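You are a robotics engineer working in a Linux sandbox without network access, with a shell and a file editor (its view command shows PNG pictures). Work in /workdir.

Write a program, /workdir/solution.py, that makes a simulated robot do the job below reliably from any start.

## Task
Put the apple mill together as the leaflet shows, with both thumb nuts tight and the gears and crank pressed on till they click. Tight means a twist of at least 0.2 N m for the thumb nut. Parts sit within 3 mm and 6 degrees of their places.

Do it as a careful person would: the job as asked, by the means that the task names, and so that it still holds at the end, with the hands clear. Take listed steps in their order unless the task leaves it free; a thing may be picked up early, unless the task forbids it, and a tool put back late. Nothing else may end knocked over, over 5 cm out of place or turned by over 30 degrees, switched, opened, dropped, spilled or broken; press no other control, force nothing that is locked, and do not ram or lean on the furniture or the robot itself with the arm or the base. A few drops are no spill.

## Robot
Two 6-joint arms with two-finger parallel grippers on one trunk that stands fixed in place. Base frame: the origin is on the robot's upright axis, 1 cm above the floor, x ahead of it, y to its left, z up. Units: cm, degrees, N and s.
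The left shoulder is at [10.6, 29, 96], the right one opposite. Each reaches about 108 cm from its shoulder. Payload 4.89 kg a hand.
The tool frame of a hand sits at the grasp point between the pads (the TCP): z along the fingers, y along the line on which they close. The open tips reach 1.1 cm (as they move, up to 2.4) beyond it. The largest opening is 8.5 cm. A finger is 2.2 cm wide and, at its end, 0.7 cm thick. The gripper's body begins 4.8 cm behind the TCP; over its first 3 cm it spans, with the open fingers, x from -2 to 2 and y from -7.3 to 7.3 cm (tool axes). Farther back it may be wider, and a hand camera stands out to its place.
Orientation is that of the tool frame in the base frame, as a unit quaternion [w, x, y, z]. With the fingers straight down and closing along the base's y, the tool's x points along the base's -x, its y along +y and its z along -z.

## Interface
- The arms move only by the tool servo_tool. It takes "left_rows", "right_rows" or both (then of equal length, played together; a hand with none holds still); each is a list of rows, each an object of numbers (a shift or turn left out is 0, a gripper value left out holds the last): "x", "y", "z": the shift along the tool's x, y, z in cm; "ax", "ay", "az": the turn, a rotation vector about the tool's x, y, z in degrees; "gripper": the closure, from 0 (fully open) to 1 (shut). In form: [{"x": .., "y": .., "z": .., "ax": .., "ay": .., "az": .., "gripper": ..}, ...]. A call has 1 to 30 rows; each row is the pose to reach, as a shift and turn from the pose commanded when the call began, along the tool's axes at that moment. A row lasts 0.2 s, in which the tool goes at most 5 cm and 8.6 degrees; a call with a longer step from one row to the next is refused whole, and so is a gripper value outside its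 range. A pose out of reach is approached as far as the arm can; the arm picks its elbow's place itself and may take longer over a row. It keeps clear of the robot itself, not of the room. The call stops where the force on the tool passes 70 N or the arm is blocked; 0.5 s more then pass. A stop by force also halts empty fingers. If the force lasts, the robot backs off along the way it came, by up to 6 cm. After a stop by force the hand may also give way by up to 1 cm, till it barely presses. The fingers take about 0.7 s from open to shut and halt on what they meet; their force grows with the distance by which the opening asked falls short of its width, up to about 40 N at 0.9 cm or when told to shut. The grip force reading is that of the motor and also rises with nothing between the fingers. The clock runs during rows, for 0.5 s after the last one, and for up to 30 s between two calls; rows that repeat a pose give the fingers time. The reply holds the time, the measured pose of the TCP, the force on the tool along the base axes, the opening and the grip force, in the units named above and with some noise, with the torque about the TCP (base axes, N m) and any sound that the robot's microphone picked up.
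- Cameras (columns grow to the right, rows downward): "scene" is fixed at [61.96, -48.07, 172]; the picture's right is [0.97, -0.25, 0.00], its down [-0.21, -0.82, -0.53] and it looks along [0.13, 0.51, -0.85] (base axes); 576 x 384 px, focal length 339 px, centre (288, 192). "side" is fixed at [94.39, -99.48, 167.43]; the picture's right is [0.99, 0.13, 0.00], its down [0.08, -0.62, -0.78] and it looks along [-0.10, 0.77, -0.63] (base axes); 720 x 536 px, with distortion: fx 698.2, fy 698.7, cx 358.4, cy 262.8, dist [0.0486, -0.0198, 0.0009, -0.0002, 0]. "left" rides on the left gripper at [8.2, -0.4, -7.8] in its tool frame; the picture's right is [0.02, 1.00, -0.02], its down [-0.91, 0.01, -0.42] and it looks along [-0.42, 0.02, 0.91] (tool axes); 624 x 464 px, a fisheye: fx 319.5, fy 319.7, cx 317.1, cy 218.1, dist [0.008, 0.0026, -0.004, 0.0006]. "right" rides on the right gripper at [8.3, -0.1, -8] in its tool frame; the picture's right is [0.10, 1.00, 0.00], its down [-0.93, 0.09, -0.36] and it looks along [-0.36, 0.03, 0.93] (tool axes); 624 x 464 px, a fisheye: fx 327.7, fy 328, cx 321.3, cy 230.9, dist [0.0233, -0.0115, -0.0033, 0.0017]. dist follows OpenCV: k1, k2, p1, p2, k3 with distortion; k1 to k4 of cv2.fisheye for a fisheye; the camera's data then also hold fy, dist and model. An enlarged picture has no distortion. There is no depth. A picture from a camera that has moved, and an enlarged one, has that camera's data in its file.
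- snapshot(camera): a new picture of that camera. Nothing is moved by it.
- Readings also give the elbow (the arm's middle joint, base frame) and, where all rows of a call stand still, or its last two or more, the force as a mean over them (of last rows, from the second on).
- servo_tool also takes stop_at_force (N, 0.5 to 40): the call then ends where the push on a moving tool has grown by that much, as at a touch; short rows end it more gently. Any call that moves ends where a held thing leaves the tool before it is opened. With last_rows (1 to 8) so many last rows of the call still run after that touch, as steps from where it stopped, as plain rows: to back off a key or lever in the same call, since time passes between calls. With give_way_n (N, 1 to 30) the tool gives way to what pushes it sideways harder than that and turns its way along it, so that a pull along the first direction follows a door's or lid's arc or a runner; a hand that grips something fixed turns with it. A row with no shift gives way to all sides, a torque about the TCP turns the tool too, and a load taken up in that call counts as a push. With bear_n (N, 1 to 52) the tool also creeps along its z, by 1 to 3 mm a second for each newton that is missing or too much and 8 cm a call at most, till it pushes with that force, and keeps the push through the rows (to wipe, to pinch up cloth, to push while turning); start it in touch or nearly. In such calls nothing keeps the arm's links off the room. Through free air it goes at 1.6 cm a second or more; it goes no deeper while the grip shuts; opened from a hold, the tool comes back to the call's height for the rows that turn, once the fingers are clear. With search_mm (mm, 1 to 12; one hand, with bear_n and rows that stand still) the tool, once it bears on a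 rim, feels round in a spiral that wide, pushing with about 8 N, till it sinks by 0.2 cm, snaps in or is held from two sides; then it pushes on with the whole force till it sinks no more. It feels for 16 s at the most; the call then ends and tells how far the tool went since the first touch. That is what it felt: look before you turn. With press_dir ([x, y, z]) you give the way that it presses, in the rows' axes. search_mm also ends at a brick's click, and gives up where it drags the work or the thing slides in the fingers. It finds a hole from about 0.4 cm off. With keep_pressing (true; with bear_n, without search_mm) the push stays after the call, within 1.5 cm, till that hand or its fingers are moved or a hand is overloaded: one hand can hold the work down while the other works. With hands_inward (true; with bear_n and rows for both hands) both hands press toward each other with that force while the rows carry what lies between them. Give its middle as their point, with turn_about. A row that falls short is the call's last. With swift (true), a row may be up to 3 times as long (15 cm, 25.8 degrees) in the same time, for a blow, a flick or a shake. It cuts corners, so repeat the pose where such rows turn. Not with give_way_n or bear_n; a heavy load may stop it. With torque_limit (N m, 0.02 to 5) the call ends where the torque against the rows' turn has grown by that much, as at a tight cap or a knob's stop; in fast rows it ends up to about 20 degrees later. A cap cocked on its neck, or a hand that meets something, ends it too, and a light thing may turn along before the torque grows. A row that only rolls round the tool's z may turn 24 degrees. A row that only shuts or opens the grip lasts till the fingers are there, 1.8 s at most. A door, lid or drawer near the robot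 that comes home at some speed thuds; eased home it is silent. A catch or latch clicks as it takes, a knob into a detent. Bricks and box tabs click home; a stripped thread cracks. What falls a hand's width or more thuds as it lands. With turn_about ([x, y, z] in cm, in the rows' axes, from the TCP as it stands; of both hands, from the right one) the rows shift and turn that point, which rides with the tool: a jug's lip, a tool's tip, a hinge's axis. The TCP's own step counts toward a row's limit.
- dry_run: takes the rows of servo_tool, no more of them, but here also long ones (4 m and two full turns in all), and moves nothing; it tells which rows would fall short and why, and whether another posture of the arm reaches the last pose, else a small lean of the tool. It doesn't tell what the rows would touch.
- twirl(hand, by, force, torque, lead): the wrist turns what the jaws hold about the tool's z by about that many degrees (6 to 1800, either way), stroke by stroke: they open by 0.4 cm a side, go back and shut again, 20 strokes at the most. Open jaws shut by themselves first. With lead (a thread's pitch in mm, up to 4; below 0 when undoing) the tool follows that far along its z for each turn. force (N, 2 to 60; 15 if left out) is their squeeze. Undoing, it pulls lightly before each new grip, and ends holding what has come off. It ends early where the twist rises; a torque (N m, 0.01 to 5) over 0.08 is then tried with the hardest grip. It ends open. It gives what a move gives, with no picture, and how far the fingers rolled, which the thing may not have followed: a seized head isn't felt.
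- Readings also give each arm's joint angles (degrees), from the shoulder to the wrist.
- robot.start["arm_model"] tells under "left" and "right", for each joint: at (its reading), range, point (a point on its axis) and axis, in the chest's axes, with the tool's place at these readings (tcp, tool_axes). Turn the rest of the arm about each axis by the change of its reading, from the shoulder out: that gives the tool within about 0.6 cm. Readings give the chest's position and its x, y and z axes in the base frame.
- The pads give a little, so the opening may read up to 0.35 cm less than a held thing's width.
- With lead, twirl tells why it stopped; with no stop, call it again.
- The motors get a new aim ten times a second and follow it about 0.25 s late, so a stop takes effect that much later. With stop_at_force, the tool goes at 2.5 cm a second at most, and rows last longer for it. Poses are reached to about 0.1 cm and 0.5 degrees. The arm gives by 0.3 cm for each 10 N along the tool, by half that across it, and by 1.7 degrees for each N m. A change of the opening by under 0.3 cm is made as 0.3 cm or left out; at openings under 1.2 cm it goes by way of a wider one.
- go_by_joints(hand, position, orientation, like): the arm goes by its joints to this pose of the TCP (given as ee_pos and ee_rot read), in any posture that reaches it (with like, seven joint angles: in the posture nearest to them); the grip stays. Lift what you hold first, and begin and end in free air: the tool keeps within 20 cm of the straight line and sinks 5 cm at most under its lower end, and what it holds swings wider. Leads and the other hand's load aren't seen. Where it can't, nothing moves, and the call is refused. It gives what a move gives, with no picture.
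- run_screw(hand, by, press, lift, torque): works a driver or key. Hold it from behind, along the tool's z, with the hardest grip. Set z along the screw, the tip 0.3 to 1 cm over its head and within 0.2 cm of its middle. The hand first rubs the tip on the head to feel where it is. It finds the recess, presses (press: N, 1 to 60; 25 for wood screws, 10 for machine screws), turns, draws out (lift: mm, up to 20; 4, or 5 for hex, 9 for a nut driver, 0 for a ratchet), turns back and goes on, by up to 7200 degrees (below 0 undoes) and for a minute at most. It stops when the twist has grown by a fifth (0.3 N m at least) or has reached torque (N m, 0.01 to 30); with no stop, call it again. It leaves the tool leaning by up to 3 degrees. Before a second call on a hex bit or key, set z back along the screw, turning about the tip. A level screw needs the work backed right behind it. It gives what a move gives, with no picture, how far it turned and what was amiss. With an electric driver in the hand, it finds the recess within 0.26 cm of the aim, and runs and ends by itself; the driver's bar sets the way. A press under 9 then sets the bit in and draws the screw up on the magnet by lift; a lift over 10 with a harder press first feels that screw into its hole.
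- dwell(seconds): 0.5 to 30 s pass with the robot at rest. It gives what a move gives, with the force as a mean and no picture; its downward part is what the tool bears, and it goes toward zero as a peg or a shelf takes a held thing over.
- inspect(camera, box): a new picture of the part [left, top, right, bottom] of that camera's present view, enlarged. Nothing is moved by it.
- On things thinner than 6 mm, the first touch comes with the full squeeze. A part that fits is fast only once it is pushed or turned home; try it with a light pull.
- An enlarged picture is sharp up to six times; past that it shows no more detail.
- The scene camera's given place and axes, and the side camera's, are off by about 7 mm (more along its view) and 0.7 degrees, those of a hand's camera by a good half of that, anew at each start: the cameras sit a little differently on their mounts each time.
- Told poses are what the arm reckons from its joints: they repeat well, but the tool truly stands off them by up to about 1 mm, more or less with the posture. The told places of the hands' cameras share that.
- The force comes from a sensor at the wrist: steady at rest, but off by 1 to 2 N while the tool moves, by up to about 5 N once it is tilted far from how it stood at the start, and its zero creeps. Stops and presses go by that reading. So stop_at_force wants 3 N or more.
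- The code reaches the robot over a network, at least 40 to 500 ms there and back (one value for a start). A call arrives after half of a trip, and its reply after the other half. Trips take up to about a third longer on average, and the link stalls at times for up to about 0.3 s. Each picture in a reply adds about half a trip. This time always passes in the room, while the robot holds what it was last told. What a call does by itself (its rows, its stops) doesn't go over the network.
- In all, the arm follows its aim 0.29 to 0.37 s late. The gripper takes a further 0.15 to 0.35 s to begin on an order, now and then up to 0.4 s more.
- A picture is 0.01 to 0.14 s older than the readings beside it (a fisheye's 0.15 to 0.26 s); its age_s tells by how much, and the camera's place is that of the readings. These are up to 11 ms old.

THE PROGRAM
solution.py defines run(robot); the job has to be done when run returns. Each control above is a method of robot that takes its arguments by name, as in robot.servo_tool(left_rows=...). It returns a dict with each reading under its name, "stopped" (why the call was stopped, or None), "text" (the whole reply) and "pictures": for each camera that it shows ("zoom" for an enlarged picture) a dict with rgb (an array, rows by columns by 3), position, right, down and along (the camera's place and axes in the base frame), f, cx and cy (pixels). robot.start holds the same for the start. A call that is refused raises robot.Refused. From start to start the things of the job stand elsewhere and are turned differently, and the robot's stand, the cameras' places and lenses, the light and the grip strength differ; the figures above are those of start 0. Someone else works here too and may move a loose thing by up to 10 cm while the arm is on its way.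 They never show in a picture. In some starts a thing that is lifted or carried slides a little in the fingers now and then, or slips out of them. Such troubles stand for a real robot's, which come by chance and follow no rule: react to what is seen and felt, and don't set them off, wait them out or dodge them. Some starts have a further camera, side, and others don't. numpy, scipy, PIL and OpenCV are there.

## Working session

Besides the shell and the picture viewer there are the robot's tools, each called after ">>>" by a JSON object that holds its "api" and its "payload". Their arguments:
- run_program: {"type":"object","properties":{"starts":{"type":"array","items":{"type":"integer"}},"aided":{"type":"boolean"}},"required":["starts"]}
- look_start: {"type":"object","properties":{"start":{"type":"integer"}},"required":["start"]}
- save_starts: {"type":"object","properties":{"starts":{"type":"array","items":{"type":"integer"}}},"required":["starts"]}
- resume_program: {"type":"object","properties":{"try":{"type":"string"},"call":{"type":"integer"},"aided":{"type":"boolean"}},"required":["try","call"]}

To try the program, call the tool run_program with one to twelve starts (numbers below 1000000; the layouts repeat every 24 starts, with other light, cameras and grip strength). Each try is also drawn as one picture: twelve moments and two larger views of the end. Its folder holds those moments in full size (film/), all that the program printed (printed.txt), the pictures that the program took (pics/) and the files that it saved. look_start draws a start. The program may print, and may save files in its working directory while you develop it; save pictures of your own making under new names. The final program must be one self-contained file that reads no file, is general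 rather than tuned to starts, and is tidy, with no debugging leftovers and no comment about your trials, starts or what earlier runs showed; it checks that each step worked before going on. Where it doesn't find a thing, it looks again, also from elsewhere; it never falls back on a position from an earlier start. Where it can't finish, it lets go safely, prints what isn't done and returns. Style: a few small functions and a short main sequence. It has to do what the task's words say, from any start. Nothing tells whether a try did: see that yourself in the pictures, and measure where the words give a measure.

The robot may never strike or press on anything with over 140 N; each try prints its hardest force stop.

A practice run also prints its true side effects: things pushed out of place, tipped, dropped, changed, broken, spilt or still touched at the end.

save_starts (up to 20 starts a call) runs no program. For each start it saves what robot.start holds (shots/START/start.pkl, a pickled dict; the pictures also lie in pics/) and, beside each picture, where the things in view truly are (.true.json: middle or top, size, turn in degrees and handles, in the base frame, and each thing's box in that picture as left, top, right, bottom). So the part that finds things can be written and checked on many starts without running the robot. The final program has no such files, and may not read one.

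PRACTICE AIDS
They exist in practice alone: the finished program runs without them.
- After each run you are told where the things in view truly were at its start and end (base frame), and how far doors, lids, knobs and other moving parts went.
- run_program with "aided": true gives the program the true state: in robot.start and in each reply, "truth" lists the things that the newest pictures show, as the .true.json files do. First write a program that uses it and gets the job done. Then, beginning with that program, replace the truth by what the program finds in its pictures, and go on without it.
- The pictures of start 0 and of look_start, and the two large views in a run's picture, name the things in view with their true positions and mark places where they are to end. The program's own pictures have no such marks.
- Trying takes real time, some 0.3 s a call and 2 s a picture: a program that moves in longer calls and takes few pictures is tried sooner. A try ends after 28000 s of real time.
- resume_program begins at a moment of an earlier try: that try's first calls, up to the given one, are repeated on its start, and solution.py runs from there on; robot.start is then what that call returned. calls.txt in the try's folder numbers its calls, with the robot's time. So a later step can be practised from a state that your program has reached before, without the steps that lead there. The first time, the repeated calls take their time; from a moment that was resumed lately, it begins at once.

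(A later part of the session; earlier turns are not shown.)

```bash
cd /workdir && cat src/i_steps.py
```

```text
# ---------------------------------------------------------------- carrying parts

def grasp(bench, plan):
    arm, part, grip = plan.arm, plan.part, plan.grip
    log('plan', part.kind.name, arm.side, round(plan.cost, 1), 'direct' if plan.direct else 'stopover', plan.end[:3, 3], 'tool z', (plan.start @ grip.pose)[:3, 2], (plan.end @ grip.pose)[:3, 2])  #dbg
    bench.handled, part.grip = part, grip
    bench.park(bench.other(arm))
    bench.put(part, plan.start)
    bench.travel(arm, part.pose @ grip.pose @ shift(z=-BACK), grip.width + PLAY)
    bench.confirm(part, arm.look(), lying(part.pose, 0.3, 15 / part.shape.radius))
    T = part.pose @ grip.pose
    if not (arm.slide(T @ shift(z=-5)) and arm.slide(T, 0.5, stop_at_force=6)):
        raise Trouble(f"the fingers met something on their way to the {part.kind.name}")
    arm.open(0)
    if abs(arm.opening - grip.width) > min(0.45, 0.5 * grip.width):
        raise Trouble(f"the fingers missed the {part.kind.name}")
    along_pads = motion(numbers(inv(arm.pose) @ T) * (1, 0, 1, 0, 1, 0))
    arm.load, part.held = part, along_pads @ inv(grip.pose)


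def take(bench, plan):
    grasp(bench, plan)
    if not plan.arm.slide(shift(z=3) @ plan.arm.aim, 0.5, stop_at_force=16):
        let_go(plan.arm)
        raise Trouble(f"the {plan.part.kind.name} is caught on something")


def fit_load(bench, part, view, T, place, angle):
    """Fits a held part near that pose; it can slide along the pads, a gear roll between them, and the dish sag."""
    closing, rolling, sagging = abs(part.held[1, :3]), UP * (part.kind in GEARS), 0.6 + 0.25 * angle * (part.kind is DISH)
    sigma = np.r_[place * (1 - closing) + 0.05 * closing, sagging * (1 - closing) + angle * (closing + rolling)]
    if T is part.pose: return logged(part, [view], fit(part.kind.close_up, T, [view], sigma, bench.besides(part), coarse=place > 0.2), bench.besides(part))  #dbg
    return fit(part.kind.close_up, T, [view], sigma, bench.besides(part), coarse=place > 0.2)


def slides(bench, arm, view):
    """Fits of the load as if it had slid in the fingers, each with a doubt; a slide straight down has the least."""
    part, down = arm.load, arm.pose[:3, 1] * arm.pose[2, 1] - UP
    yield 1.8, fit_load(bench, part, view, part.pose, 0.5, 5)
    if part.kind not in (NUT, *GEARS):
        yield 0.8, max((fit_load(bench, part, view, shift(*down * depth) @ part.pose, 0.12, 2.5)
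                        for depth in np.arange(0.3, 2, 0.25)), key=evidence)


def see_load(bench, arm, view):
    """Measures how the load sits in the fingers."""
    part = arm.load
    part.pose = arm.pose @ part.held
    still = fit_load(bench, part, view, part.pose, 0.08, 0.5)
    options = [(still.score, still.pose if still.count > 250 and still.score > 0.55 else part.pose)]
    options += [(slid.score - min(0.15, doubt / math.sqrt(slid.count)), slid.pose)
                for doubt, slid in slides(bench, arm, view) if slid.count > 40 and is_seen(part.kind, slid)]
    if max(options, key=first) is not options[0]: log('    SLID', numbers(inv(part.pose) @ max(options, key=first)[1]))  #dbg
    part.pose = max(options, key=first)[1]
    part.held = inv(arm.pose) @ part.pose


def let_go(arm):
    part, arm.load = arm.load, None
    arm.open(max(arm.opening, part.grip.width + RELEASE))
    arm.slide(arm.aim @ shift(z=-BACK))


def set_down(bench, arm, spot):
    part = arm.load
    bench.travel(arm, shift(z=3) @ spot @ inv(part.held))
    see_load(bench, arm, arm.look())
    T = spot @ inv(part.held)
    if arm.slide(shift(z=0.6) @ T, 0.5, stop_at_force=6):
        arm.slide(shift(z=-0.8) @ T, 0.1, stop_at_force=4)
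    let_go(arm)
    bench.put(part, spot)
    bench.confirm(part, arm.look(), lying(spot, 0.3, 15 / part.shape.radius))


def fetch(bench, part, goal):
    """Gets the part into a hand that can bring it to the goal; a fallen one is first laid the right way up."""
    if part.has_fallen():
        move_aside(bench, part)
    for _ in range(5):
        plan = plan_carry(bench, part, goal)
        if plan is NO_PLAN:
            make_room(bench, part, goal, 0)
            continue
        take(bench, plan)
        if plan.direct:
            return plan
        set_down(bench, plan.arm, plan.end)
    raise Trouble(f"the {part.kind.name} can't be brought to its place")


def make_room(bench, part, goal, depth):
    """Moves aside a neighbour that keeps the hands from the part or from its goal."""
    ends = [(part.shape, T) for T in (part.pose, goal.poses[0])]
    near = sorted((thing for thing in bench.loose() + [bench.frame] * (not bench.fitted()) if thing is not part),
                  key=lambda thing: min(gap(*end, thing.shape, thing.pose, 30) for end in ends) + 30 * (thing is bench.frame))
    for count, thing in enumerate(near if depth < 3 else (), 1):
        plan = plan_carry(bench.imagine(near[:count]), part, goal)
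        if plan is NO_PLAN:
            continue
        keep_out = [(part.shape, plan.end)]
        for T in (plan.start @ plan.grip.pose, plan.end @ plan.grip.pose):
            balls = arm_balls(plan.arm.side, posture(plan.arm.side, T))[0][LOWER_ARM]
            keep_out += [(jaws(WIDEST), T), (plan.arm.housing, T), *((BALL, shift(*ball)) for ball in balls)]
        if thing is not bench.frame:
            return move_aside(bench, thing, keep_out, depth + 1)
        ways = Ways(bench, stays=part)
        for _, way, blockers in ways.best(np.where(ways.gaps(keep_out) > 3, 0, np.inf)):
            return move_frame(bench, way, blockers, depth + 1)
    raise Trouble(f"there is no way to move the {part.kind.name}")


def move_aside(bench, part, keep_out=(), depth=0):
    for _ in range(5):
        plan = plan_aside(bench, part, [*keep_out, *bench.reserved])
        if plan is NO_PLAN:
            make_room(bench, part, Goal([part.pose]), depth)
            continue
        take(bench, plan)
        set_down(bench, plan.arm, plan.end)
        if plan.direct:
            return
    raise Trouble(f"there is no room for the {part.kind.name}")


def stands_at(thing, T):
    return np.less(apart(thing.pose, T), (1.5, 4)).all()


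def move_frame(bench, way, blockers, depth=0):
    """Clears the way and slides the frame along it; lifted by one wall, it would pry the fingers open.

    Where its far edge catches on the table, it is taken by the other wall next."""
    frame, eased = bench.frame, shift(z=0.8)
    bench.reserved += [(BASE, T) for T in way[::2]]
    for part in blockers:
        if stands_at(frame, way[0]):
            move_aside(bench, part, depth=depth)
    while len(way) > 1 and stands_at(frame, way[0]):
        plan, count = plan_shove(bench, way)
        arm, tools = plan.arm, eased @ way[:count] @ plan.grip.pose
        grasp(bench, plan)
        arm.slide(eased @ arm.aim)
        arm.follow([T for A, B in zip([arm.aim, *tools[1:]], tools[1:]) for T in straight(A, B, 0.5, 2.6)], stop_at_force=40)
        arm.slide(shift(z=tools[0, 2, 3] - eased[2, 3] - arm.pose[2, 3]) @ arm.pose, 0.3)
        let_go(arm)
        frame.pose = shift(*frame.pose[:2, 3], bench.table) @ turn("z", heading(frame.pose))
        bench.confirm(frame, arm.look(), lying(frame.pose, 0.5, 1.5))
        way = way[count - 1:]
        for grip in FRAME.grips if not stands_at(frame, way[0]) else ():
            grip.cost = STALLED * (grip.pose[1, 3] * plan.grip.pose[1, 3] > 0)


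def stand_frame(bench):
    """Stands the frame where both arms can work on it, after moving the parts that it would hit or hem in."""
    for _ in range(8):
        way, blockers = plan_workplace(bench)
        bench.reserved = [(WORKROOM, way[-1])]
        move_frame(bench, way, blockers)
        if stands_at(bench.frame, way[-1]):
            return
    raise Trouble("the frame can't be brought to a workplace")


def empty_hand(bench, arm):
    """Puts down what the hand holds, or draws it back from what it may stand round, and parks it."""
    part = arm.load
    if part and part.kind is FRAME:
        let_go(arm)
    elif part and arm.has_lost_hold():
        bench.lose(part)
        let_go(arm)
    elif part:
        for spot in itertools.islice(free_spots(bench, part, (66, arm.pose[1, 3])), 300):
            cost, end = Holds(bench, arm, part, Goal([spot]), RELEASE).best(part.grip)
            if cost < 9:
                set_down(bench, arm, end)
                break
    elif bench.table and arm.pose[2, 3] < bench.table + 28 and bench.room(arm, arm.pose, arm.opening, enough=2) < 2:
        arm.open(arm.opening + RELEASE)
        arm.slide(arm.aim @ shift(z=-5), 0.5, stop_at_force=10)
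    bench.park(arm)


# ---------------------------------------------------------------- fitting parts

OUT = np.array([0.0, -1.0, 0.0])
FIRST_TURN = 120
SPIRAL = [shift(*turn("z", 137.5 * k)[:2, 0] * 0.065 * math.sqrt(k)) for k in (*range(2, 22), 0)]
TWISTS = [turn("z", s * angle) for angle in (3, 6, 9, 12) for s in SIDES]
HELD_BY_WALL = (DISH, HOPPER)  # These would tilt if the hand bore on them to feel round.
STANDING = np.array([0.2, 0.2, 0.08, 0.2, 0.2, 0.6])

# The kind of part, where it goes on the frame, and the way out from there. So far along that way it is
# well clear of the frame (entry), about to touch it (hover), and as far in as it goes freely (stop).
Seat = namedtuple("Seat", "kind pose way entry hover stop", defaults=[0.0])


def on_shaft(x, y):
    return shift(x, y, AXLE_HEIGHT) @ turn("x", 90)


def meshing(small):
    """The large gear's place, turned so that its teeth go between those of the small one."""
    angle = heading(turn("x", -90) @ small.seat)
    return on_shaft(AXLE, -8.15) @ turn("z", (180 - 12 * angle) / 16)


def sits_at(part, T):
    middle = shift(*part.shape.middle)
    return np.less(apart(part.pose @ middle, T @ middle), (0.18 if part.kind is DISH else 0.27, 5)).all()


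def prop(bench, x):
    """Sets the shut fingers against the back wall, behind a shaft, so that the frame can't give way."""
    F = bench.frame.pose
    arm, T = rear_arm(bench, F), plan_prop(bench, F, x)
    if T is None:
        raise Trouble("the other hand can't get behind the frame")
    arm.open(0)
    bench.travel(arm, T @ shift(z=-4))
    arm.slide(T, 0.5, stop_at_force=5)
    arm.slide(shift(*F[:3, :3] @ OUT * 2.4) @ T, 0.1, stop_at_force=4)


class Fitting:
    """A held part on its way into its seat."""

    def __init__(self, bench, plan, seat):
        self.bench, self.arm, self.part, self.seat = bench, plan.arm, plan.part, seat
        self.place, self.aside, self.arm.clicked = inv(bench.frame.pose) @ plan.end, np.eye(4), False
        self.landmark = bench.all(HOPPER)[0] if seat.kind is GUARD else bench.frame

    def tool(self, distance):
        off = self.seat.pose @ shift(z=distance) @ self.aside @ inv(self.seat.pose)
        return self.bench.frame.pose @ off @ self.place @ inv(self.part.held)

    def distance(self):
        return (inv(self.bench.frame.pose) @ self.arm.pose @ self.part.held - self.place)[:3, 3] @ self.seat.way

    def inward(self):
        return self.bench.frame.pose[:3, :3] @ -self.seat.way

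    def sight(self, slack=1):
        view = self.arm.look()
        see_load(self.bench, self.arm, view)
        self.bench.confirm(self.landmark, view, STANDING * (slack, slack, 1, 1, 1, slack))
        if self.part.kind is LARGE_GEAR and self.distance() > 3:
            self.mesh(view)

    def mesh(self, view):
        """Sees how the small gear's teeth stand now."""
        small = self.bench.all(SMALL_GEAR)[0]
        found = self.bench.measure(small, [view], (0.08, 0.08, 0.08, 0.5, 0.5, 8))
        if is_seen(SMALL_GEAR, found):
            small.seat = small.seat @ turn("z", heading(inv(small.pose) @ found.pose))
            self.place = min(meshing(small) @ LARGE_GEAR.alike, key=lambda T: apart(T, self.place)[1])

    def line_up(self):
        self.aside = np.eye(4)
        self.sight(2)
        for _ in range(3):
            self.arm.slide(self.tool(self.seat.hover), 0.5, stop_at_force=6)
            self.sight()
            log('    hover off', numbers(inv(self.tool(self.seat.hover) @ self.part.held) @ self.part.pose))  #dbg
            if np.less(apart(self.part.pose, self.tool(self.seat.hover) @ self.part.held), (0.1, 0.55)).all():
                break

    def is_in(self, slack=0.18):
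        log('    distance', round(self.distance(), 2))  #dbg
        return self.distance() < self.seat.stop + slack

    def withdraw(self):
        """Draws the part out again; False if it holds fast."""
        before = self.distance()
        out = shift(*self.inward() * min(0, before - self.seat.entry)) @ self.arm.aim
        return self.arm.slide(out, 0.15, stop_at_force=4 if self.seat.stop else 10) \
            or self.distance() > before + 0.6 and self.withdraw()

    def advance(self):
        self.arm.slide(self.tool(self.seat.stop - 0.3), 0.2 if self.seat.way is UP else 0.12,
                       stop_at_force=3.5 if self.part.kind in HELD_BY_WALL else 6)

    def peck(self, tries):
        """Where the part has caught, eases it off and tries it a little aside."""
        middle, caught = self.aside, self.distance()
        for aside in tries:
            if self.is_in():
                return
            if self.distance() < caught - 0.5:
                return self.peck(tries)
            self.arm.slide(self.tool(caught + 0.25), 0.2)
            self.aside = middle @ aside
            if self.arm.slide(self.tool(caught + 0.25), 0.1, stop_at_force=5):
                self.advance()

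    def insert(self):
        self.bench.travel(self.arm, self.tool(self.seat.entry))
        if self.seat.way is OUT:
            self.sight(2)
            prop(self.bench, self.place[0, 3])
        for attempt in range(3):
            self.line_up()
            checkpoint(self.bench, 'hover ' + self.part.kind.name)  #dbg
            self.advance()
            if self.part.kind is LARGE_GEAR and 1.1 < self.distance() < 1.7:
                self.peck(TWISTS)
            if self.part.kind in HELD_BY_WALL or attempt == 2:
                self.peck(SPIRAL)
            elif attempt or not self.is_in():
                self.arm.feel(self.inward())
            self.sight()
            if self.is_in(0.18 if self.seat.stop else 0.5) and (self.part.kind is not NUT or self.start_thread()):
                return
            self.withdraw()
        raise Trouble(f"the {self.part.kind.name} doesn't go into its place")

    def start_thread(self):
        """Turns the nut on without letting go of it, and tries it with a light pull."""
        nut, held = shift(z=-0.12) @ self.arm.pose @ self.part.held, self.part.held
        self.arm.follow([nut @ turn("z", -angle) @ inv(held) for angle in range(0, FIRST_TURN + 1, 8)])
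        self.arm.slide(self.arm.pose)
        return not self.withdraw() and self.is_in()

    def tighten(self):
        self.place = self.place @ turn("z", -FIRST_TURN)
        height, self.part.held = self.distance(), inv(self.part.grip.pose)
        self.arm.open(self.part.grip.width + RELEASE)
        self.arm.slide(self.tool(height), 0.2)
        for _ in range(5):
            self.arm.call("twirl", hand=self.arm.side, by=1800, torque=0.35, lead=1.25)
            if "torque asked for" in self.arm.stopped and self.distance() < height - 0.3:
                return
        let_go(self.arm)
        raise Trouble("the thumb nut doesn't come tight")

    def press(self):
        """Pushes harder and harder till the part clicks home, and takes the other hand off the frame."""
        start, before, helper = self.arm.pose, self.arm.force, self.bench.other(self.arm)
        for depth in np.arange(0.4, 5.5, 0.25):
            if self.arm.clicked or apart(start, self.arm.pose)[0] > 2.8 or norm(self.arm.force - before) > 56:
                break
            self.arm.slide(shift(*self.inward() * depth) @ start)
        self.arm.slide(self.arm.pose)
        helper.slide(shift(*self.inward() * 1.5) @ helper.aim @ shift(z=-3), 1)
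        if not self.arm.clicked and self.withdraw():
            raise Trouble(f"the {self.part.kind.name} doesn't click home")

    def centre(self, F):
        """Slides the guard to the middle of the frame, last seen at F, since its play adds to the hopper's."""
        bench, frame = self.bench, self.bench.frame
        if apart(frame.pose, F)[0] < 0.7:
            bench.put(frame, F)
            bench.put(frame, bench.measure(frame, [self.arm.look()], STANDING).pose)
            self.arm.slide(shift(z=0.05 + 0.03 * max(0, self.arm.force[2])) @ self.arm.pose)
            for _ in range(3):
                off = (frame.pose @ self.place - self.part.pose)[:2, 3]
                log('    off centre', off)  #dbg
                if norm(off) > 0.06:
                    self.arm.slide(shift(*off + 0.03 * unit(off)) @ self.arm.aim, 0.05, stop_at_force=5)

    def leave(self):
        """Lets go, and checks that the part sits in its place."""
        bench, part = self.bench, self.part
        let_go(self.arm)
        view, part.seat = self.arm.look(), self.place
        bench.confirm(self.landmark, view, STANDING * (3, 3, 1, 1, 1, 3))
        found = bench.measure(part, [view], (0.15, 0.15, 0.15, 1.5, 1.5, 1.5))
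        log('   seated', part.kind.name, round(found.score, 2), numbers(inv(part.pose) @ found.pose))  #dbg
        bench.handled = None
        if not (self.seat.stop or is_seen(part.kind, found) and sits_at(part, found.pose)):
            part.seat, part.pose = None, found.pose
            raise Trouble(f"the {part.kind.name} doesn't sit in its place")
        checkpoint(bench, 'done ' + part.kind.name)  #dbg


def mount(bench, seat):
    """Fits the part for this seat; of two alike, it takes one that had got lost, else the one more to the seat's side."""
    if any(part.kind is seat.kind and apart(part.seat, seat.pose)[0] < 2 for part in bench.fitted()):
        return
    F = bench.frame.pose
    loose = [part for part in bench.all(seat.kind) if part.seat is None]
    if not loose:
        raise Trouble(f"the {seat.kind.name} is not to be seen")
    for part, place in itertools.product(loose, seat.pose @ seat.kind.alike):
        if not seat.stop and sits_at(part, F @ place):
            part.seat = place
            log('   seated by itself')  #dbg
            return
    part = max(loose, key=lambda part: part.pose[1, 3] * (F @ seat.pose - F)[1, 3])
    if any(thing.kind is seat.kind for thing in bench.lost):
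        part = max(reversed(loose), key=lambda part: is_propped(part.shape, shift(z=-1) @ part.pose, [(MILL.shape, F)]))
    goal = Goal([F @ seat.pose], F[:3, :3] @ seat.way * seat.entry, HANDS if seat.way is UP else [bench.other(rear_arm(bench, F)).side],
                FIRST_TURN * (seat.kind is NUT), True)
    bench.reserved = [(WORKROOM, F)]
    for thing in bench.loose() if seat.way is OUT else ():
        if thing.kind in (HOPPER, CRANK) and thing is not part and gap(thing.shape, thing.pose, WORKROOM, F) < 0:
            move_aside(bench, thing)
    fitting = Fitting(bench, fetch(bench, part, goal), seat)
    try:
        fitting.insert()
        if seat.kind is NUT:
            fitting.tighten()
        elif seat.way is OUT:
            fitting.press()
        elif seat.kind is GUARD:
            fitting.centre(F)
    except Trouble:
        if fitting.arm.load:
            fitting.withdraw()
        raise
    fitting.leave()
```

```bash
cd /workdir && cat src/head.py src/d_arm.py src/j_main.py
```

```text
import copy
import itertools
import math
import re
from collections import namedtuple
from contextlib import suppress
from functools import cached_property, lru_cache
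from operator import itemgetter

import cv2
import numpy as np
from scipy import ndimage
from scipy.sparse import csgraph, csr_matrix
from scipy.spatial import ConvexHull
from scipy.spatial.transform import Rotation
from scipy.stats import trim_mean
# ---------------------------------------------------------------- the arms

HANDS = ("left", "right")
MIRROR = np.diag([1.0, -1, 1, 1])
SHOULDER = np.array([6.0, -42.0, 96.0])
UPPER_ARM, FOREARM, WRIST_ASIDE, WRIST_AHEAD, HAND_LENGTH = 42.5, 39.2, 13.35, 10.0, 24.2
JOINT_RANGE = np.array([(-120, 120), (-90, 110), (3, 162), (-65, 270), (10, 170), (-175, 175)])


def mirrored(side, T):
    """The left arm is the mirror image of the right one."""
    return T if side == "right" else MIRROR @ T @ MIRROR


def reach(points):
    """How far the points are from the nearer shoulder, seen from above."""
    return np.hypot(points[..., 0] - SHOULDER[0], abs(points[..., 1]) + SHOULDER[1])


def links(q):
    upper = shift(*SHOULDER) @ turn("z", q[0]) @ turn("y", q[1])
    lower = upper @ shift(z=UPPER_ARM) @ turn("y", q[2])
    wrist = lower @ shift(0, WRIST_ASIDE, FOREARM) @ turn("y", -q[3])
    return upper, lower, wrist, wrist @ shift(WRIST_AHEAD) @ turn("x", 90 - q[4])


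def tool_pose(side, q):
    return mirrored(side, links(q)[3] @ turn("z", -q[5]) @ shift(z=-HAND_LENGTH) @ DOWN)


def posture(side, T):
    """Joint angles for a tool pose, or for an array of them; NaN where the arm can't take it."""
    T = mirrored(side, T)
    x, y, z = np.moveaxis(T[..., :3, 3] - HAND_LENGTH * T[..., :3, 2] - SHOULDER, -1, 0)
    with np.errstate(invalid="ignore"):
        pan = np.arctan2(y, x) - np.arcsin(WRIST_ASIDE / np.hypot(x, y))
        c, s = np.cos(pan)[..., None], np.sin(pan)[..., None]
        ahead, aside = c * T[..., 0, :3] + s * T[..., 1, :3], c * T[..., 1, :3] - s * T[..., 0, :3]
        pitch = np.arctan2(-ahead[..., 2], -T[..., 2, 2])
        a = np.sqrt(x * x + y * y - WRIST_ASIDE ** 2) - WRIST_AHEAD * np.cos(pitch)
        b = z + WRIST_AHEAD * np.sin(pitch)
        elbow = np.arccos((a * a + b * b - UPPER_ARM ** 2 - FOREARM ** 2) / (2 * UPPER_ARM * FOREARM))
        lift = np.arctan2(a, b) - np.arctan2(FOREARM * np.sin(elbow), UPPER_ARM + FOREARM * np.cos(elbow))
        q = np.degrees(np.stack([pan, lift, elbow, lift + elbow - pitch, np.arccos(aside[..., 2]),
                                 np.arctan2(aside[..., 0], aside[..., 1])], -1))
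    return np.where(((q > JOINT_RANGE[:, 0]) & (q < JOINT_RANGE[:, 1])).all(-1, keepdims=True), q, np.nan)


def strain(side, T):
    """How awkward a tool pose is for the arm: 0 at ease, infinite near a limit."""
    _, _, elbow, _, bend, roll = np.moveaxis(posture(side, T), -1, 0)
    excess = np.maximum([(abs(elbow - 85) - 51) / 19, (abs(bend - 90) - 40) / 27, (abs(roll) - 135) / 32], 0)
    return np.where((excess < 1).all(0), 3 * (excess ** 2).sum(0), np.inf)


# For each link, the balls (x, y, z, radius) that cover it.
LINK_BALLS = [np.array(balls, float) for balls in (
    [(0, 13.8, z, 7) for z in range(0, 44, 7)] + [(0, 6, UPPER_ARM, 7)],
    [(0, 0, z, 6.5 if z < 6 else 5.3) for z in range(0, 41, 5)] + [(0, 5, FOREARM, 5.3)],
    [(x, 0, 0, 5.2) for x in (-2, 2, 6)],
    [(0, 0, z, 5) for z in (2, -2, -6)] + [(0, 0, -10, 4.5)])]
LOWER_ARM, WRIST, TRUNK_FRONT = slice(-15, None), slice(-9, None), 16


def arm_balls(side, q):
    middles = np.vstack([apply(T, balls[:, :3]) for T, balls in zip(links(q), LINK_BALLS)])
    return middles * (1, 1 if side == "right" else -1, 1), np.vstack(LINK_BALLS)[:, 3]


@lru_cache(None)
def jaws(opening):
    """The gripper up to its flange, in the tool frame."""
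    half, tip = opening / 2, tip_reach(opening)
    levels = [(tip, PAD / 2, half, half + 0.75), (tip - 3.8, PAD / 2, half, half + 1.35),
              (tip - 4.8, 1.95, half - 0.4, half + 2.8), (-6.2 - 0.2 * opening, 1.95, 0, 6.2 + 0.17 * opening),
              (-10.3, 1.95, 0, 5.0 + 0.3 * opening)]
    outlines = [box(span(x), (inner, outer), (z, z)).low for z, x, inner, outer in levels]
    finger = [Solid(a, b) for a, b in zip(outlines, outlines[1:])]
    return Shape(twice(finger) + [box(span(1.95), span(4.2), (-7, -4.8)), box(span(3.2), span(3.8), (-10.3, -7.5))])


def housing(camera):
    """The flange, the camera and their fittings, in the tool frame."""
    x, y, z = camera[:3, 3]
    strut = Solid(box((2, 4), span(1.3), (-13, -13)).low, box(span(1.4, x + 0.6), span(1.3, y), (z - 2.4, z - 2.4)).low)
    return Shape(lathe((-15, 4.1), (-10.3, 3.9)) + [strut, box((-5.6, -3), span(1.8), (-12.2, -8.2))]
                 + placed(camera, [box(span(1.5), span(1.5), (-3.2, 0.1))]))


def straight(A, B, step=4.5, angle=8.0):
    """The poses along the straight way from A to B."""
    distance, degrees = apart(A, B)
    count = max(1, math.ceil(max(distance / step, degrees / angle)))
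    return [between(A, B, k / count) for k in range(1, count + 1)]


def sweep(side, a, b):
    """The tool's poses while the joints go evenly from one posture to another."""
    count = 1
    while True:
        poses = [tool_pose(side, a + (b - a) * k / count) for k in range(count + 1)]
        excess = (np.array([apart(A, B) for A, B in zip(poses, poses[1:])]) / (4.4, 7.6)).max()
        if excess <= 1:
            return poses[1:]
        count = max(count + 1, int(count * excess))


class Trouble(Exception):
    """A step didn't go as planned."""


class Arm:
    """One arm: its readings, its moves and its camera. `load` is the thing in its fingers."""

    def __init__(self, robot, side):
        self.robot, self.side = robot, side
        self.mounts, self.correction, self.load, self.clicked = [], np.eye(4), None, False
        self.read(robot.start)
        self.aim = self.pose
        self.look()
        self.housing = housing(self.mount)

    def read(self, reply):
        w, x, y, z = reply[self.side + "_ee_rot"]
        self.pose = pose(Rotation.from_quat([x, y, z, w]).as_matrix(), reply[self.side + "_ee_pos"])
        self.joints = np.delete(reply[self.side + "_joint angles"], 2)
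        self.opening = reply[self.side + "_gripper_width"]
        self.force = np.array(reply[self.side + "_contact_force"])
        self.stopped = reply["stopped"] or ""
        self.clicked |= bool(re.search("heard.*(snap|click)", reply["text"]))
        self.text = reply["text"]  #dbg

    def call(self, tool, aim=None, **arguments):
        """Runs one of the robot's tools; rows count from its aim, which the readings show only roughly."""
        try:
            self.read(getattr(self.robot, tool)(**arguments))
        except self.robot.Refused as refusal:
            raise Trouble(f"a move was refused ({refusal})") from refusal
        lag = np.zeros(6) if aim is None or self.stopped else numbers(inv(self.pose) @ aim)
        give = np.repeat((0.04, 0.2), 3) * max(1, norm(self.force) - 2)
        self.aim = self.pose @ motion(np.clip(lag, -give, give))
        trace(self, tool, aim, arguments)  #dbg
        if self.load:
            self.load.pose = self.pose @ self.load.held
            if self.has_lost_hold():
                raise Trouble(f"the {self.load.kind.name} slipped out of the fingers")

    def has_lost_hold(self):
        return self.opening < 0.5 * self.load.grip.width or "left the tool" in self.stopped

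    def follow(self, poses, opening=None, **options):
        """Leads the tool through the poses; False if it was stopped on the way."""
        rows = [T for A, B in zip([self.aim, *poses], poses) for T in straight(A, B, 4.8, 8.4)]
        grip = {} if opening is None else {"gripper": float(np.clip(1 - opening / WIDEST, 0, 1))}
        while rows:
            count = len(list(itertools.takewhile(lambda T: apart(self.aim, T)[1] < 170, rows[:30])))
            steps = [dict(zip(("x", "y", "z", "ax", "ay", "az"), numbers(inv(self.aim) @ T).tolist()), **grip)
                     for T in rows[:count]]
            self.call("servo_tool", rows[count - 1], **{self.side + "_rows": steps}, **options)
            if self.stopped:
                return False
            rows = [T for B in rows[count:count + 1] for T in straight(self.aim, B, 4.8, 8.4)] + rows[count + 1:]
        return True

    def slide(self, T, step=2.5, opening=None, **options):
        return self.follow(straight(self.aim, T, step, 2 * step + 1) + [T], opening, **options)

    def open(self, opening):
        self.follow([self.aim], opening)

    def feel(self, direction):
        """Bears lightly in that direction and feels round for a way in."""
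        self.call("servo_tool", **{self.side + "_rows": [{}] * 3}, bear_n=8, search_mm=3,
                  press_dir=(direction @ self.pose[:3, :3]).tolist())
        self.slide(self.pose)

    def look(self):
        reply = self.robot.snapshot(camera=self.side)
        picture = reply["pictures"][self.side]
        self.mounts.append(numbers(inv(self.pose) @ camera_pose(picture)))
        self.mount = motion(trim_mean(self.mounts, 0.25))
        self.pose = camera_pose(picture) @ inv(self.mount)
        blind = jaws(round(self.opening, 1)), inv(self.mount @ self.correction)
        keep(self, picture, reply)  #dbg
        return View(picture, self.correction, [blind], self.side)
# ---------------------------------------------------------------- the job

def seats(bench):
    """The leaflet's steps in their order; each is worked out when its turn has come."""
    yield Seat(DISH, shift(z=1.45), UP, 13, 1.2)
    yield from (Seat(kind, shift(x, 0, AXLE_HEIGHT), UP, 5.5, 1.8) for kind, x in rollers(bench.frame.pose))
    yield from (Seat(BOARD, shift(6.6 * s, 0, 8.05), UP, 7.1, 4.5) for s in SIDES)
    yield from (Seat(BAR, shift(0, WALL * s, WALL_TOP), UP, 5.2, 2.55) for s in SIDES)
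    yield from (Seat(NUT, shift(0, WALL * s, 13.35), UP, 4, 1.35, 0.78) for s in SIDES)
    yield Seat(SMALL_GEAR, on_shaft(-AXLE, -8.15), OUT, 6, 3.1, 0.2)
    yield Seat(LARGE_GEAR, meshing(bench.all(SMALL_GEAR)[0]), OUT, 8, 5.4, 0.2)
    yield Seat(CRANK, on_shaft(AXLE, -11.1), OUT, 5.3, 2.4, 0.2)
    yield Seat(HOPPER, shift(z=HOPPER_HEIGHT), UP, 5.2, 2.7)
    yield Seat(GUARD, bench.all(HOPPER)[0].seat @ shift(z=7.2), UP, 4.5, 1.7)


def clear_hands(bench):
    for arm in sorted(bench.arms, key=lambda arm: arm.load is not None):
        empty_hand(bench, arm)


def persist(bench, step, *arguments):
    """Does a step; after a mishap it clears the hands, looks over the table and tries anew, rather by another grip."""
    for attempt in range(8):
        try:
            if attempt or bench.frame is None:
                clear_hands(bench)
                bench.survey()
            step(bench, *arguments)
            return True
        except (Trouble, ValueError) as trouble:
            log('TROUBLE', trouble, '' if isinstance(trouble, Trouble) else __import__('traceback').format_exc())  #dbg
            print(f"Mishap: {trouble}.")
            if bench.handled:
                bench.handled.grip.cost += 0.7
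    return False


def lower_load(bench, arm):
    if arm.load:
        with suppress(Trouble):
            arm.slide(shift(z=bench.table - arm.pose[2, 3]) @ arm.aim, 0.4, stop_at_force=4)
        let_go(arm)


def finish(bench):
    """Leaves both hands empty and clear; a load with no free way to a place is lowered where it is."""
    for arm in sorted(bench.arms, key=lambda arm: arm.load is not None):
        for step in (empty_hand, empty_hand, lower_load, Bench.park):
            with suppress(Trouble):
                step(bench, arm)


def run(robot):
    bench = Bench(robot)
    done = persist(bench, stand_frame) and all(persist(bench, mount, seat) for seat in seats(bench))
    finish(bench)
    fitted = [part.kind for part in bench.fitted()]
    missing = [kind.name for kind in PARTS if fitted.count(kind) < kind.count]
    print("The mill is put together." if done else f"Not fitted: {', '.join(missing)}.")
```

```bash
cd /workdir && cat src/g_bench.py
```

```text
# ---------------------------------------------------------------- the bench: what is where, and how to get there

class Thing:
    """`seat` is its pose on the frame once it is fitted; `held` is its pose in the tool that has it by `grip`."""

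    def __init__(self, kind, pose):
        self.kind, self.shape, self.pose = kind, kind.shape, pose
        self.seat = self.grip = self.held = None

    def has_fallen(self):
        return all(((self.pose @ self.kind.alike)[:, 2, :3] @ T[2, :3]).max() < 0.8 for T in self.kind.stances)


# Tool poses of the right arm, mirrored for the left: x, y, and turns about z, x and y.
SURVEY = [shift(x, y, 109) @ turn("z", a) @ turn("x", b) @ turn("y", c) @ DOWN for x, y, a, b, c in (
    (80, -30, -100, -15, 25), (78, -72, -90, 0, 15), (66, -60, 10, 25, -10), (70, -44, 130, 10, -10),
    (80, -46, 90, 10, 30), (74, -6, 90, -15, 25), (68, -20, -10, -20, -10))]
VIEWPOINTS = (shift(), shift(-7, -4, 1), shift(-4, 3, 2))
PARKED = shift(40, -68, 113) @ turn("z", -45) @ DOWN
PARKED_JOINTS = posture("right", PARKED)
WORKSPACE = np.array([(42, -94), (132, 94)])
STOCK = (FRAME, HOPPER, GUARD, DISH, ROLLER, REST, BOARD, CRANK, LARGE_GEAR, SMALL_GEAR, BAR, NUT, CRATE)
MOVABLE = (HOPPER, GUARD, DISH, BOARD, CRANK, LARGE_GEAR, SMALL_GEAR, BAR, NUT)
LOOKALIKES = {FRAME: [turn("z", 180)], NUT: [shift(z=2) @ DOWN], GUARD: [shift(z=2.2) @ DOWN]}


def is_seen(kind, found):
    """Whether a fit is good enough; many edges of the dish and the gears show only faintly."""
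    return found.score > (0.34 if kind in (DISH, *GEARS) else 0.41)


def overlooks(thing):
    """Tool poses high above the table from which the camera sees where a thing was, from all sides."""
    place = shift(*apply(thing.pose, thing.shape.middle)[:2], 84)
    return [place @ T @ turn("x", 22) @ DOWN @ shift(-8, 0, -28) for T in turns("z", 4)]


def raised(side, T, level):
    """The pose lifted to a level, and drawn toward the shoulder as far as that needs."""
    inward = unit((mirrored(side, shift(*SHOULDER))[:3, 3] - T[:3, 3]) * (1, 1, 0))
    poses = [shift(*(inward * pull + UP * max(0, level - T[2, 3]))) @ T for pull in range(0, 30, 2)]
    return next((U for U in poses if posture(side, U)[2] > 14), None)


class Bench:
    """The arms and the things on the table; nothing is put down in the `reserved` shapes.

    `handled` is the part that a hand went for last, and `lost` are the things that went from where they were."""

    def __init__(self, robot):
        self.arms = [Arm(robot, side) for side in HANDS]
        self.things, self.lost, self.reserved, self.viewpoints = [], [], [], itertools.cycle(VIEWPOINTS)
        self.table = self.tabletop = self.frame = self.handled = None

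    def all(self, kind):
        return [thing for thing in self.things if thing.kind is kind]

    def fitted(self):
        return [thing for thing in self.things if thing.seat is not None]

    def loose(self):
        """The parts that may be moved out of the way."""
        return [thing for thing in self.things if thing.kind in MOVABLE and thing.seat is None]

    def imagine(self, gone, added=()):
        bench = copy.copy(self)
        bench.things = [thing for thing in self.things if thing not in gone] + list(added)
        return bench

    def besides(self, *things):
        return [(thing.shape, thing.pose) for thing in self.things if thing not in things]

    def other(self, arm):
        return self.arms[arm is self.arms[0]]

    def put(self, thing, T):
        """Notes a thing's new pose; the frame and the fitted parts go along with each other."""
        thing.pose = T
        if thing.seat is not None:
            self.frame.pose = T @ inv(thing.seat)
        for part in self.fitted():
            part.pose = self.frame.pose @ part.seat

    def room(self, arm, T, opening, part=None, held=None, enough=1.0, alone=False):
        """The least gap round the arm with its tool at T, about to take a part or holding it.

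        If it works alone, the other arm counts as parked."""
        q, fingers, other = posture(arm.side, T), jaws(round(opening, 1)), self.other(arm)
        if np.isnan(q).any() or apply(T, fingers.corners)[:, 2].min() < self.table + 0.1:
            return -1.0
        balls, radii = arm_balls(arm.side, q)
        if (balls[WRIST, 0] - radii[WRIST]).min() < TRUNK_FRONT:
            return -1.0
        shapes = [(fingers, T), (arm.housing, T)] + ([] if held is None else [(part.shape, T @ held)])
        gaps = [enough, (balls[:, 2] - radii).min() - self.table - 1]
        gaps += [apply(P, shape.corners)[:, 2].min() - self.table for shape, P in shapes[1:]]
        there = mirrored(other.side, PARKED) if alone else other.pose
        for shape, P in self.besides(part) + [(jaws(round(other.opening, 1)), there), (other.housing, there)]:
            gaps += [gap(*moving, shape, P, enough) for moving in shapes]
            gaps.append(shape.closest(apply(inv(P), balls[LOWER_ARM]), enough + 5.5) - 5.5)
            if min(gaps) < -0.3:
                return -1.0
        their, sizes = arm_balls(other.side, PARKED_JOINTS if alone else other.joints)
        gaps.append((norm(balls[:, None] - their, axis=2) - radii[:, None] - sizes).min() - 2)
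        return min(gaps + [shape.closest(apply(inv(P), their), enough + 8) - 8 for shape, P in shapes])

    def inland(self, points):
        """The shifts that would bring the points well inside the table's edge."""
        local, most = apply(inv(self.tabletop), points)[..., :2], TABLE.shape.corners[:, :2].max(0) - 14
        return (np.clip(local, -most, most) - local) @ self.tabletop[:2, :2].T

    def route(self, arm, goal, opening):
        """The lowest way to the goal that keeps well clear of everything, and above where loose parts may be put.

        A load is drawn away from the table's edge as it rises."""
        load, start = arm.load, arm.aim
        is_loose = load and self.room(arm, start, opening, load, load.held) >= 1
        rises = [shift(*self.inland(load.pose[:3, 3])) @ start, start] if is_loose else [start]
        lowest = apply(load.held, load.shape.corners) if load else jaws(0).corners
        floor = self.table + 10 + max(-(lowest @ T[2, :3]).min() for T in (start, goal))
        for margin, level, rise in itertools.product((2.5, 0.8), np.arange(floor, self.table + 48, 4), rises):
            a, b = raised(arm.side, rise, level), raised(arm.side, goal, level)
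            if a is None or b is None:
                continue
            across = sweep(arm.side, posture(arm.side, a), posture(arm.side, b))
            legs = straight(start, a, 2) + straight(b, goal, 2)
            needs = [min(norm((T - end)[:axes, 3]) for end in (start, goal))
                     for poses, axes in ((across, 3), (legs, 2)) for T in poses]
            if all(self.room(arm, T, opening, load, load and load.held, 2.6) > min(margin, 0.35 * need - 0.3)
                   for T, need in zip(across + legs, needs)):
                return straight(start, a) + [a] + across + straight(b, goal) + [goal] * 2
        raise Trouble(f"there is no free way for the {arm.side} arm")

    def travel(self, arm, goal, opening=None):
        if not arm.follow(self.route(arm, goal, max(arm.opening, opening or 0)), opening):
            raise Trouble(f"the {arm.side} arm was {arm.stopped}")

    def park(self, arm):
        goal = mirrored(arm.side, PARKED)
        if self.table is None:
            arm.follow(sweep(arm.side, arm.joints, posture(arm.side, goal)))
        elif apart(arm.pose, goal)[0] > 2:
            self.travel(arm, goal)

    def measure(self, thing, views, sigma, coarse=True):
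        found = fit(thing.shape, thing.pose, views, sigma, self.besides(thing), coarse)
        log('    fit', thing.kind.name, round(found.score, 2), found.count, numbers(inv(thing.pose) @ found.pose))  #dbg
        drawn(views, thing, found, self.besides(thing))  #dbg
        return found

    def confirm(self, thing, view, sigma):
        for wider in (1, 3):
            found = self.measure(thing, [view], wider * sigma)
            if is_seen(thing.kind, found):
                return self.put(thing, found.pose)
        raise Trouble(f"the {thing.kind.name} is not where it was")

    def tour(self):
        """Pictures of the whole table from high above it, each time from somewhat different places."""
        views, aside = [], next(self.viewpoints)
        for arm in self.arms[::-1]:
            self.park(self.other(arm))
            for T in SURVEY:
                way = sweep(arm.side, arm.joints, posture("right", aside @ T))
                arm.follow(way + way[-1:] * 2, WIDEST)
                views.append(arm.look())
            for T in overlooks(self.handled) if self.handled else ():
                if strain(arm.side, T) < 1 and self.room(arm, T, WIDEST) >= 1:
                    self.travel(arm, T)
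                    views.append(arm.look())
        return views

    def survey(self):
        """Looks over the table, and finds whatever is new or no longer where it was."""
        views = self.tour()
        if self.table is None:
            self.get_bearings(views)
        top = TopView(views, *WORKSPACE, self.table)
        self.forget_moved(views, [thing for thing in self.things if thing.seat is None and thing.kind is not LEAFLET])
        self.look_for(FRAME, top)
        if not self.all(FRAME):
            raise Trouble("the frame is not to be seen")
        self.frame, claimed = self.all(FRAME)[0], 0
        self.put(self.frame, self.frame.pose)
        for kind in STOCK:
            for thing, view in itertools.product(self.things[claimed:], views):
                view.claim(thing.shape, thing.pose, self.besides(thing))
            claimed = len(self.things)
            self.look_for(kind, top)
        checkpoint(self, 'survey'); STATES[CALLS[0]].update(views=len(views), drops=[(t.kind.name, t.pose) for t in self.lost])  #dbg
        if self.handled and len(self.all(self.handled.kind)) < self.handled.kind.count:
            raise Trouble(f"the {self.handled.kind.name} is not to be seen")

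    def get_bearings(self, views):
        corrections, points = calibrate(views)
        for arm in self.arms:
            arm.correction = corrections[arm.side]
        over = ((points[:, :2] > WORKSPACE[0]) & (points[:, :2] < WORKSPACE[1])).all(1) & (points[:, 2] > 40)
        self.table = commonest(points[over, 2], 0.12)
        self.tabletop = find_table(TopView(views, *WORKSPACE, self.table), points)
        self.things = [Thing(LEAFLET, T) for T in find_leaflet(views, points, self.table)]

    def forget_moved(self, views, things):
        for thing in things:
            found = self.measure(thing, best_views(views, thing.shape, thing.pose), lying(thing.pose, 0.1, 1), False)
            if not is_seen(thing.kind, found) or thing is self.handled:
                self.lose(thing)

    def lose(self, thing):
        self.things.remove(thing)
        self.lost.append(thing)

    def candidates(self, kind, top, others):
        """Fits of the kind at the places where the top view suggests it, the likeliest first."""
        shape, fits = kind.shape, []

        def may_be(T):
            middle = apply(T, [shape.middle])
            return on_table(self.tabletop, middle, 0) and reach(middle) < 110 + shape.radius and is_free(shape, T, others)

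        def fit_at(T, views):
            riders = [(part.shape, T @ part.seat) for part in self.fitted() if kind is FRAME]
            return fit(shape, T, views, lying(T, 0.3, 30 / shape.radius), others + riders)

        for number, stance in enumerate(kind.stances + kind.falls):
            for T in itertools.islice(filter(may_be, (T for _, T in top.match(kind, stance))), 4 + 2 * kind.count):
                views = best_views(top.views, shape, T)
                found = max((fit_at(P, views) for P in T @ [np.eye(4), *LOOKALIKES.get(kind, ())]), key=evidence)
                fits.append((merit(found) * (1 if number < len(kind.stances) else 0.87), found))
        lost = [thing for thing in self.lost if thing.kind in (ROLLERS if kind is ROLLER else [kind])]
        if lost and lost[0].kind in PARTS:
            poses = [found.pose for _, found in sorted(fits, key=first)[-6:]]
            poses += [T for thing in lost for T in perches(kind, top, thing.pose, others)]
            fits += [(0.72 * merit(found), found) for T in poses for found in self.fit_askew(kind, T, top.views, others)]
        CANDS[kind.name] = sorted(fits, key=first, reverse=True)  #dbg
        return [found for _, found in sorted(fits, key=first, reverse=True) if found.count > 100]

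    def fit_askew(self, kind, T, views, others):
        """Fits near that pose at which the part, at any tilt, rests on another thing, which it may also hide."""
        shape, views = kind.shape, best_views(views, kind.shape, T, 5)
        supports = others + [(thing.shape, thing.pose) for thing in self.lost if thing.kind is not kind or kind.count > 1]
        for share in (1.3, 1, 0.4):
            found = fit(shape, T, views, np.repeat((0.4, 10), 3) * share, others)
            T = found.pose
            if found.score < 0.2 or found.count < 300:
                return
            if apply(T, shape.corners)[:, 2].min() > self.table - 0.3 and is_propped(shape, T, supports):
                yield found

    def look_for(self, kind, top):
        kinds = list(ROLLERS) if kind is ROLLER else [kind] * kind.count
        for thing in self.things:
            if thing.kind in kinds:
                kinds.remove(thing.kind)
        others, poses = self.besides(*self.fitted() * (kind is FRAME)), []
        for found in self.candidates(kind, top, others) if kinds else ():
            is_new = len(poses) < len(kinds) and is_free(kind.shape, found.pose, [(kind.shape, T) for T in poses])
            if is_seen(kind, found) and is_new and any(is_free(kind.shape, shift(z=z) @ found.pose, others) for z in (0, 1)):
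                poses.append(found.pose)
                log('found', kind.name, round(found.score, 2), found.pose[:3, 3], round(heading(found.pose)), found.pose[2, :3])  #dbg
        finds = tell_rollers(top.views, kinds, poses, others) if kind is ROLLER else zip(kinds, poses)
        self.things += [Thing(*find) for find in finds]
```

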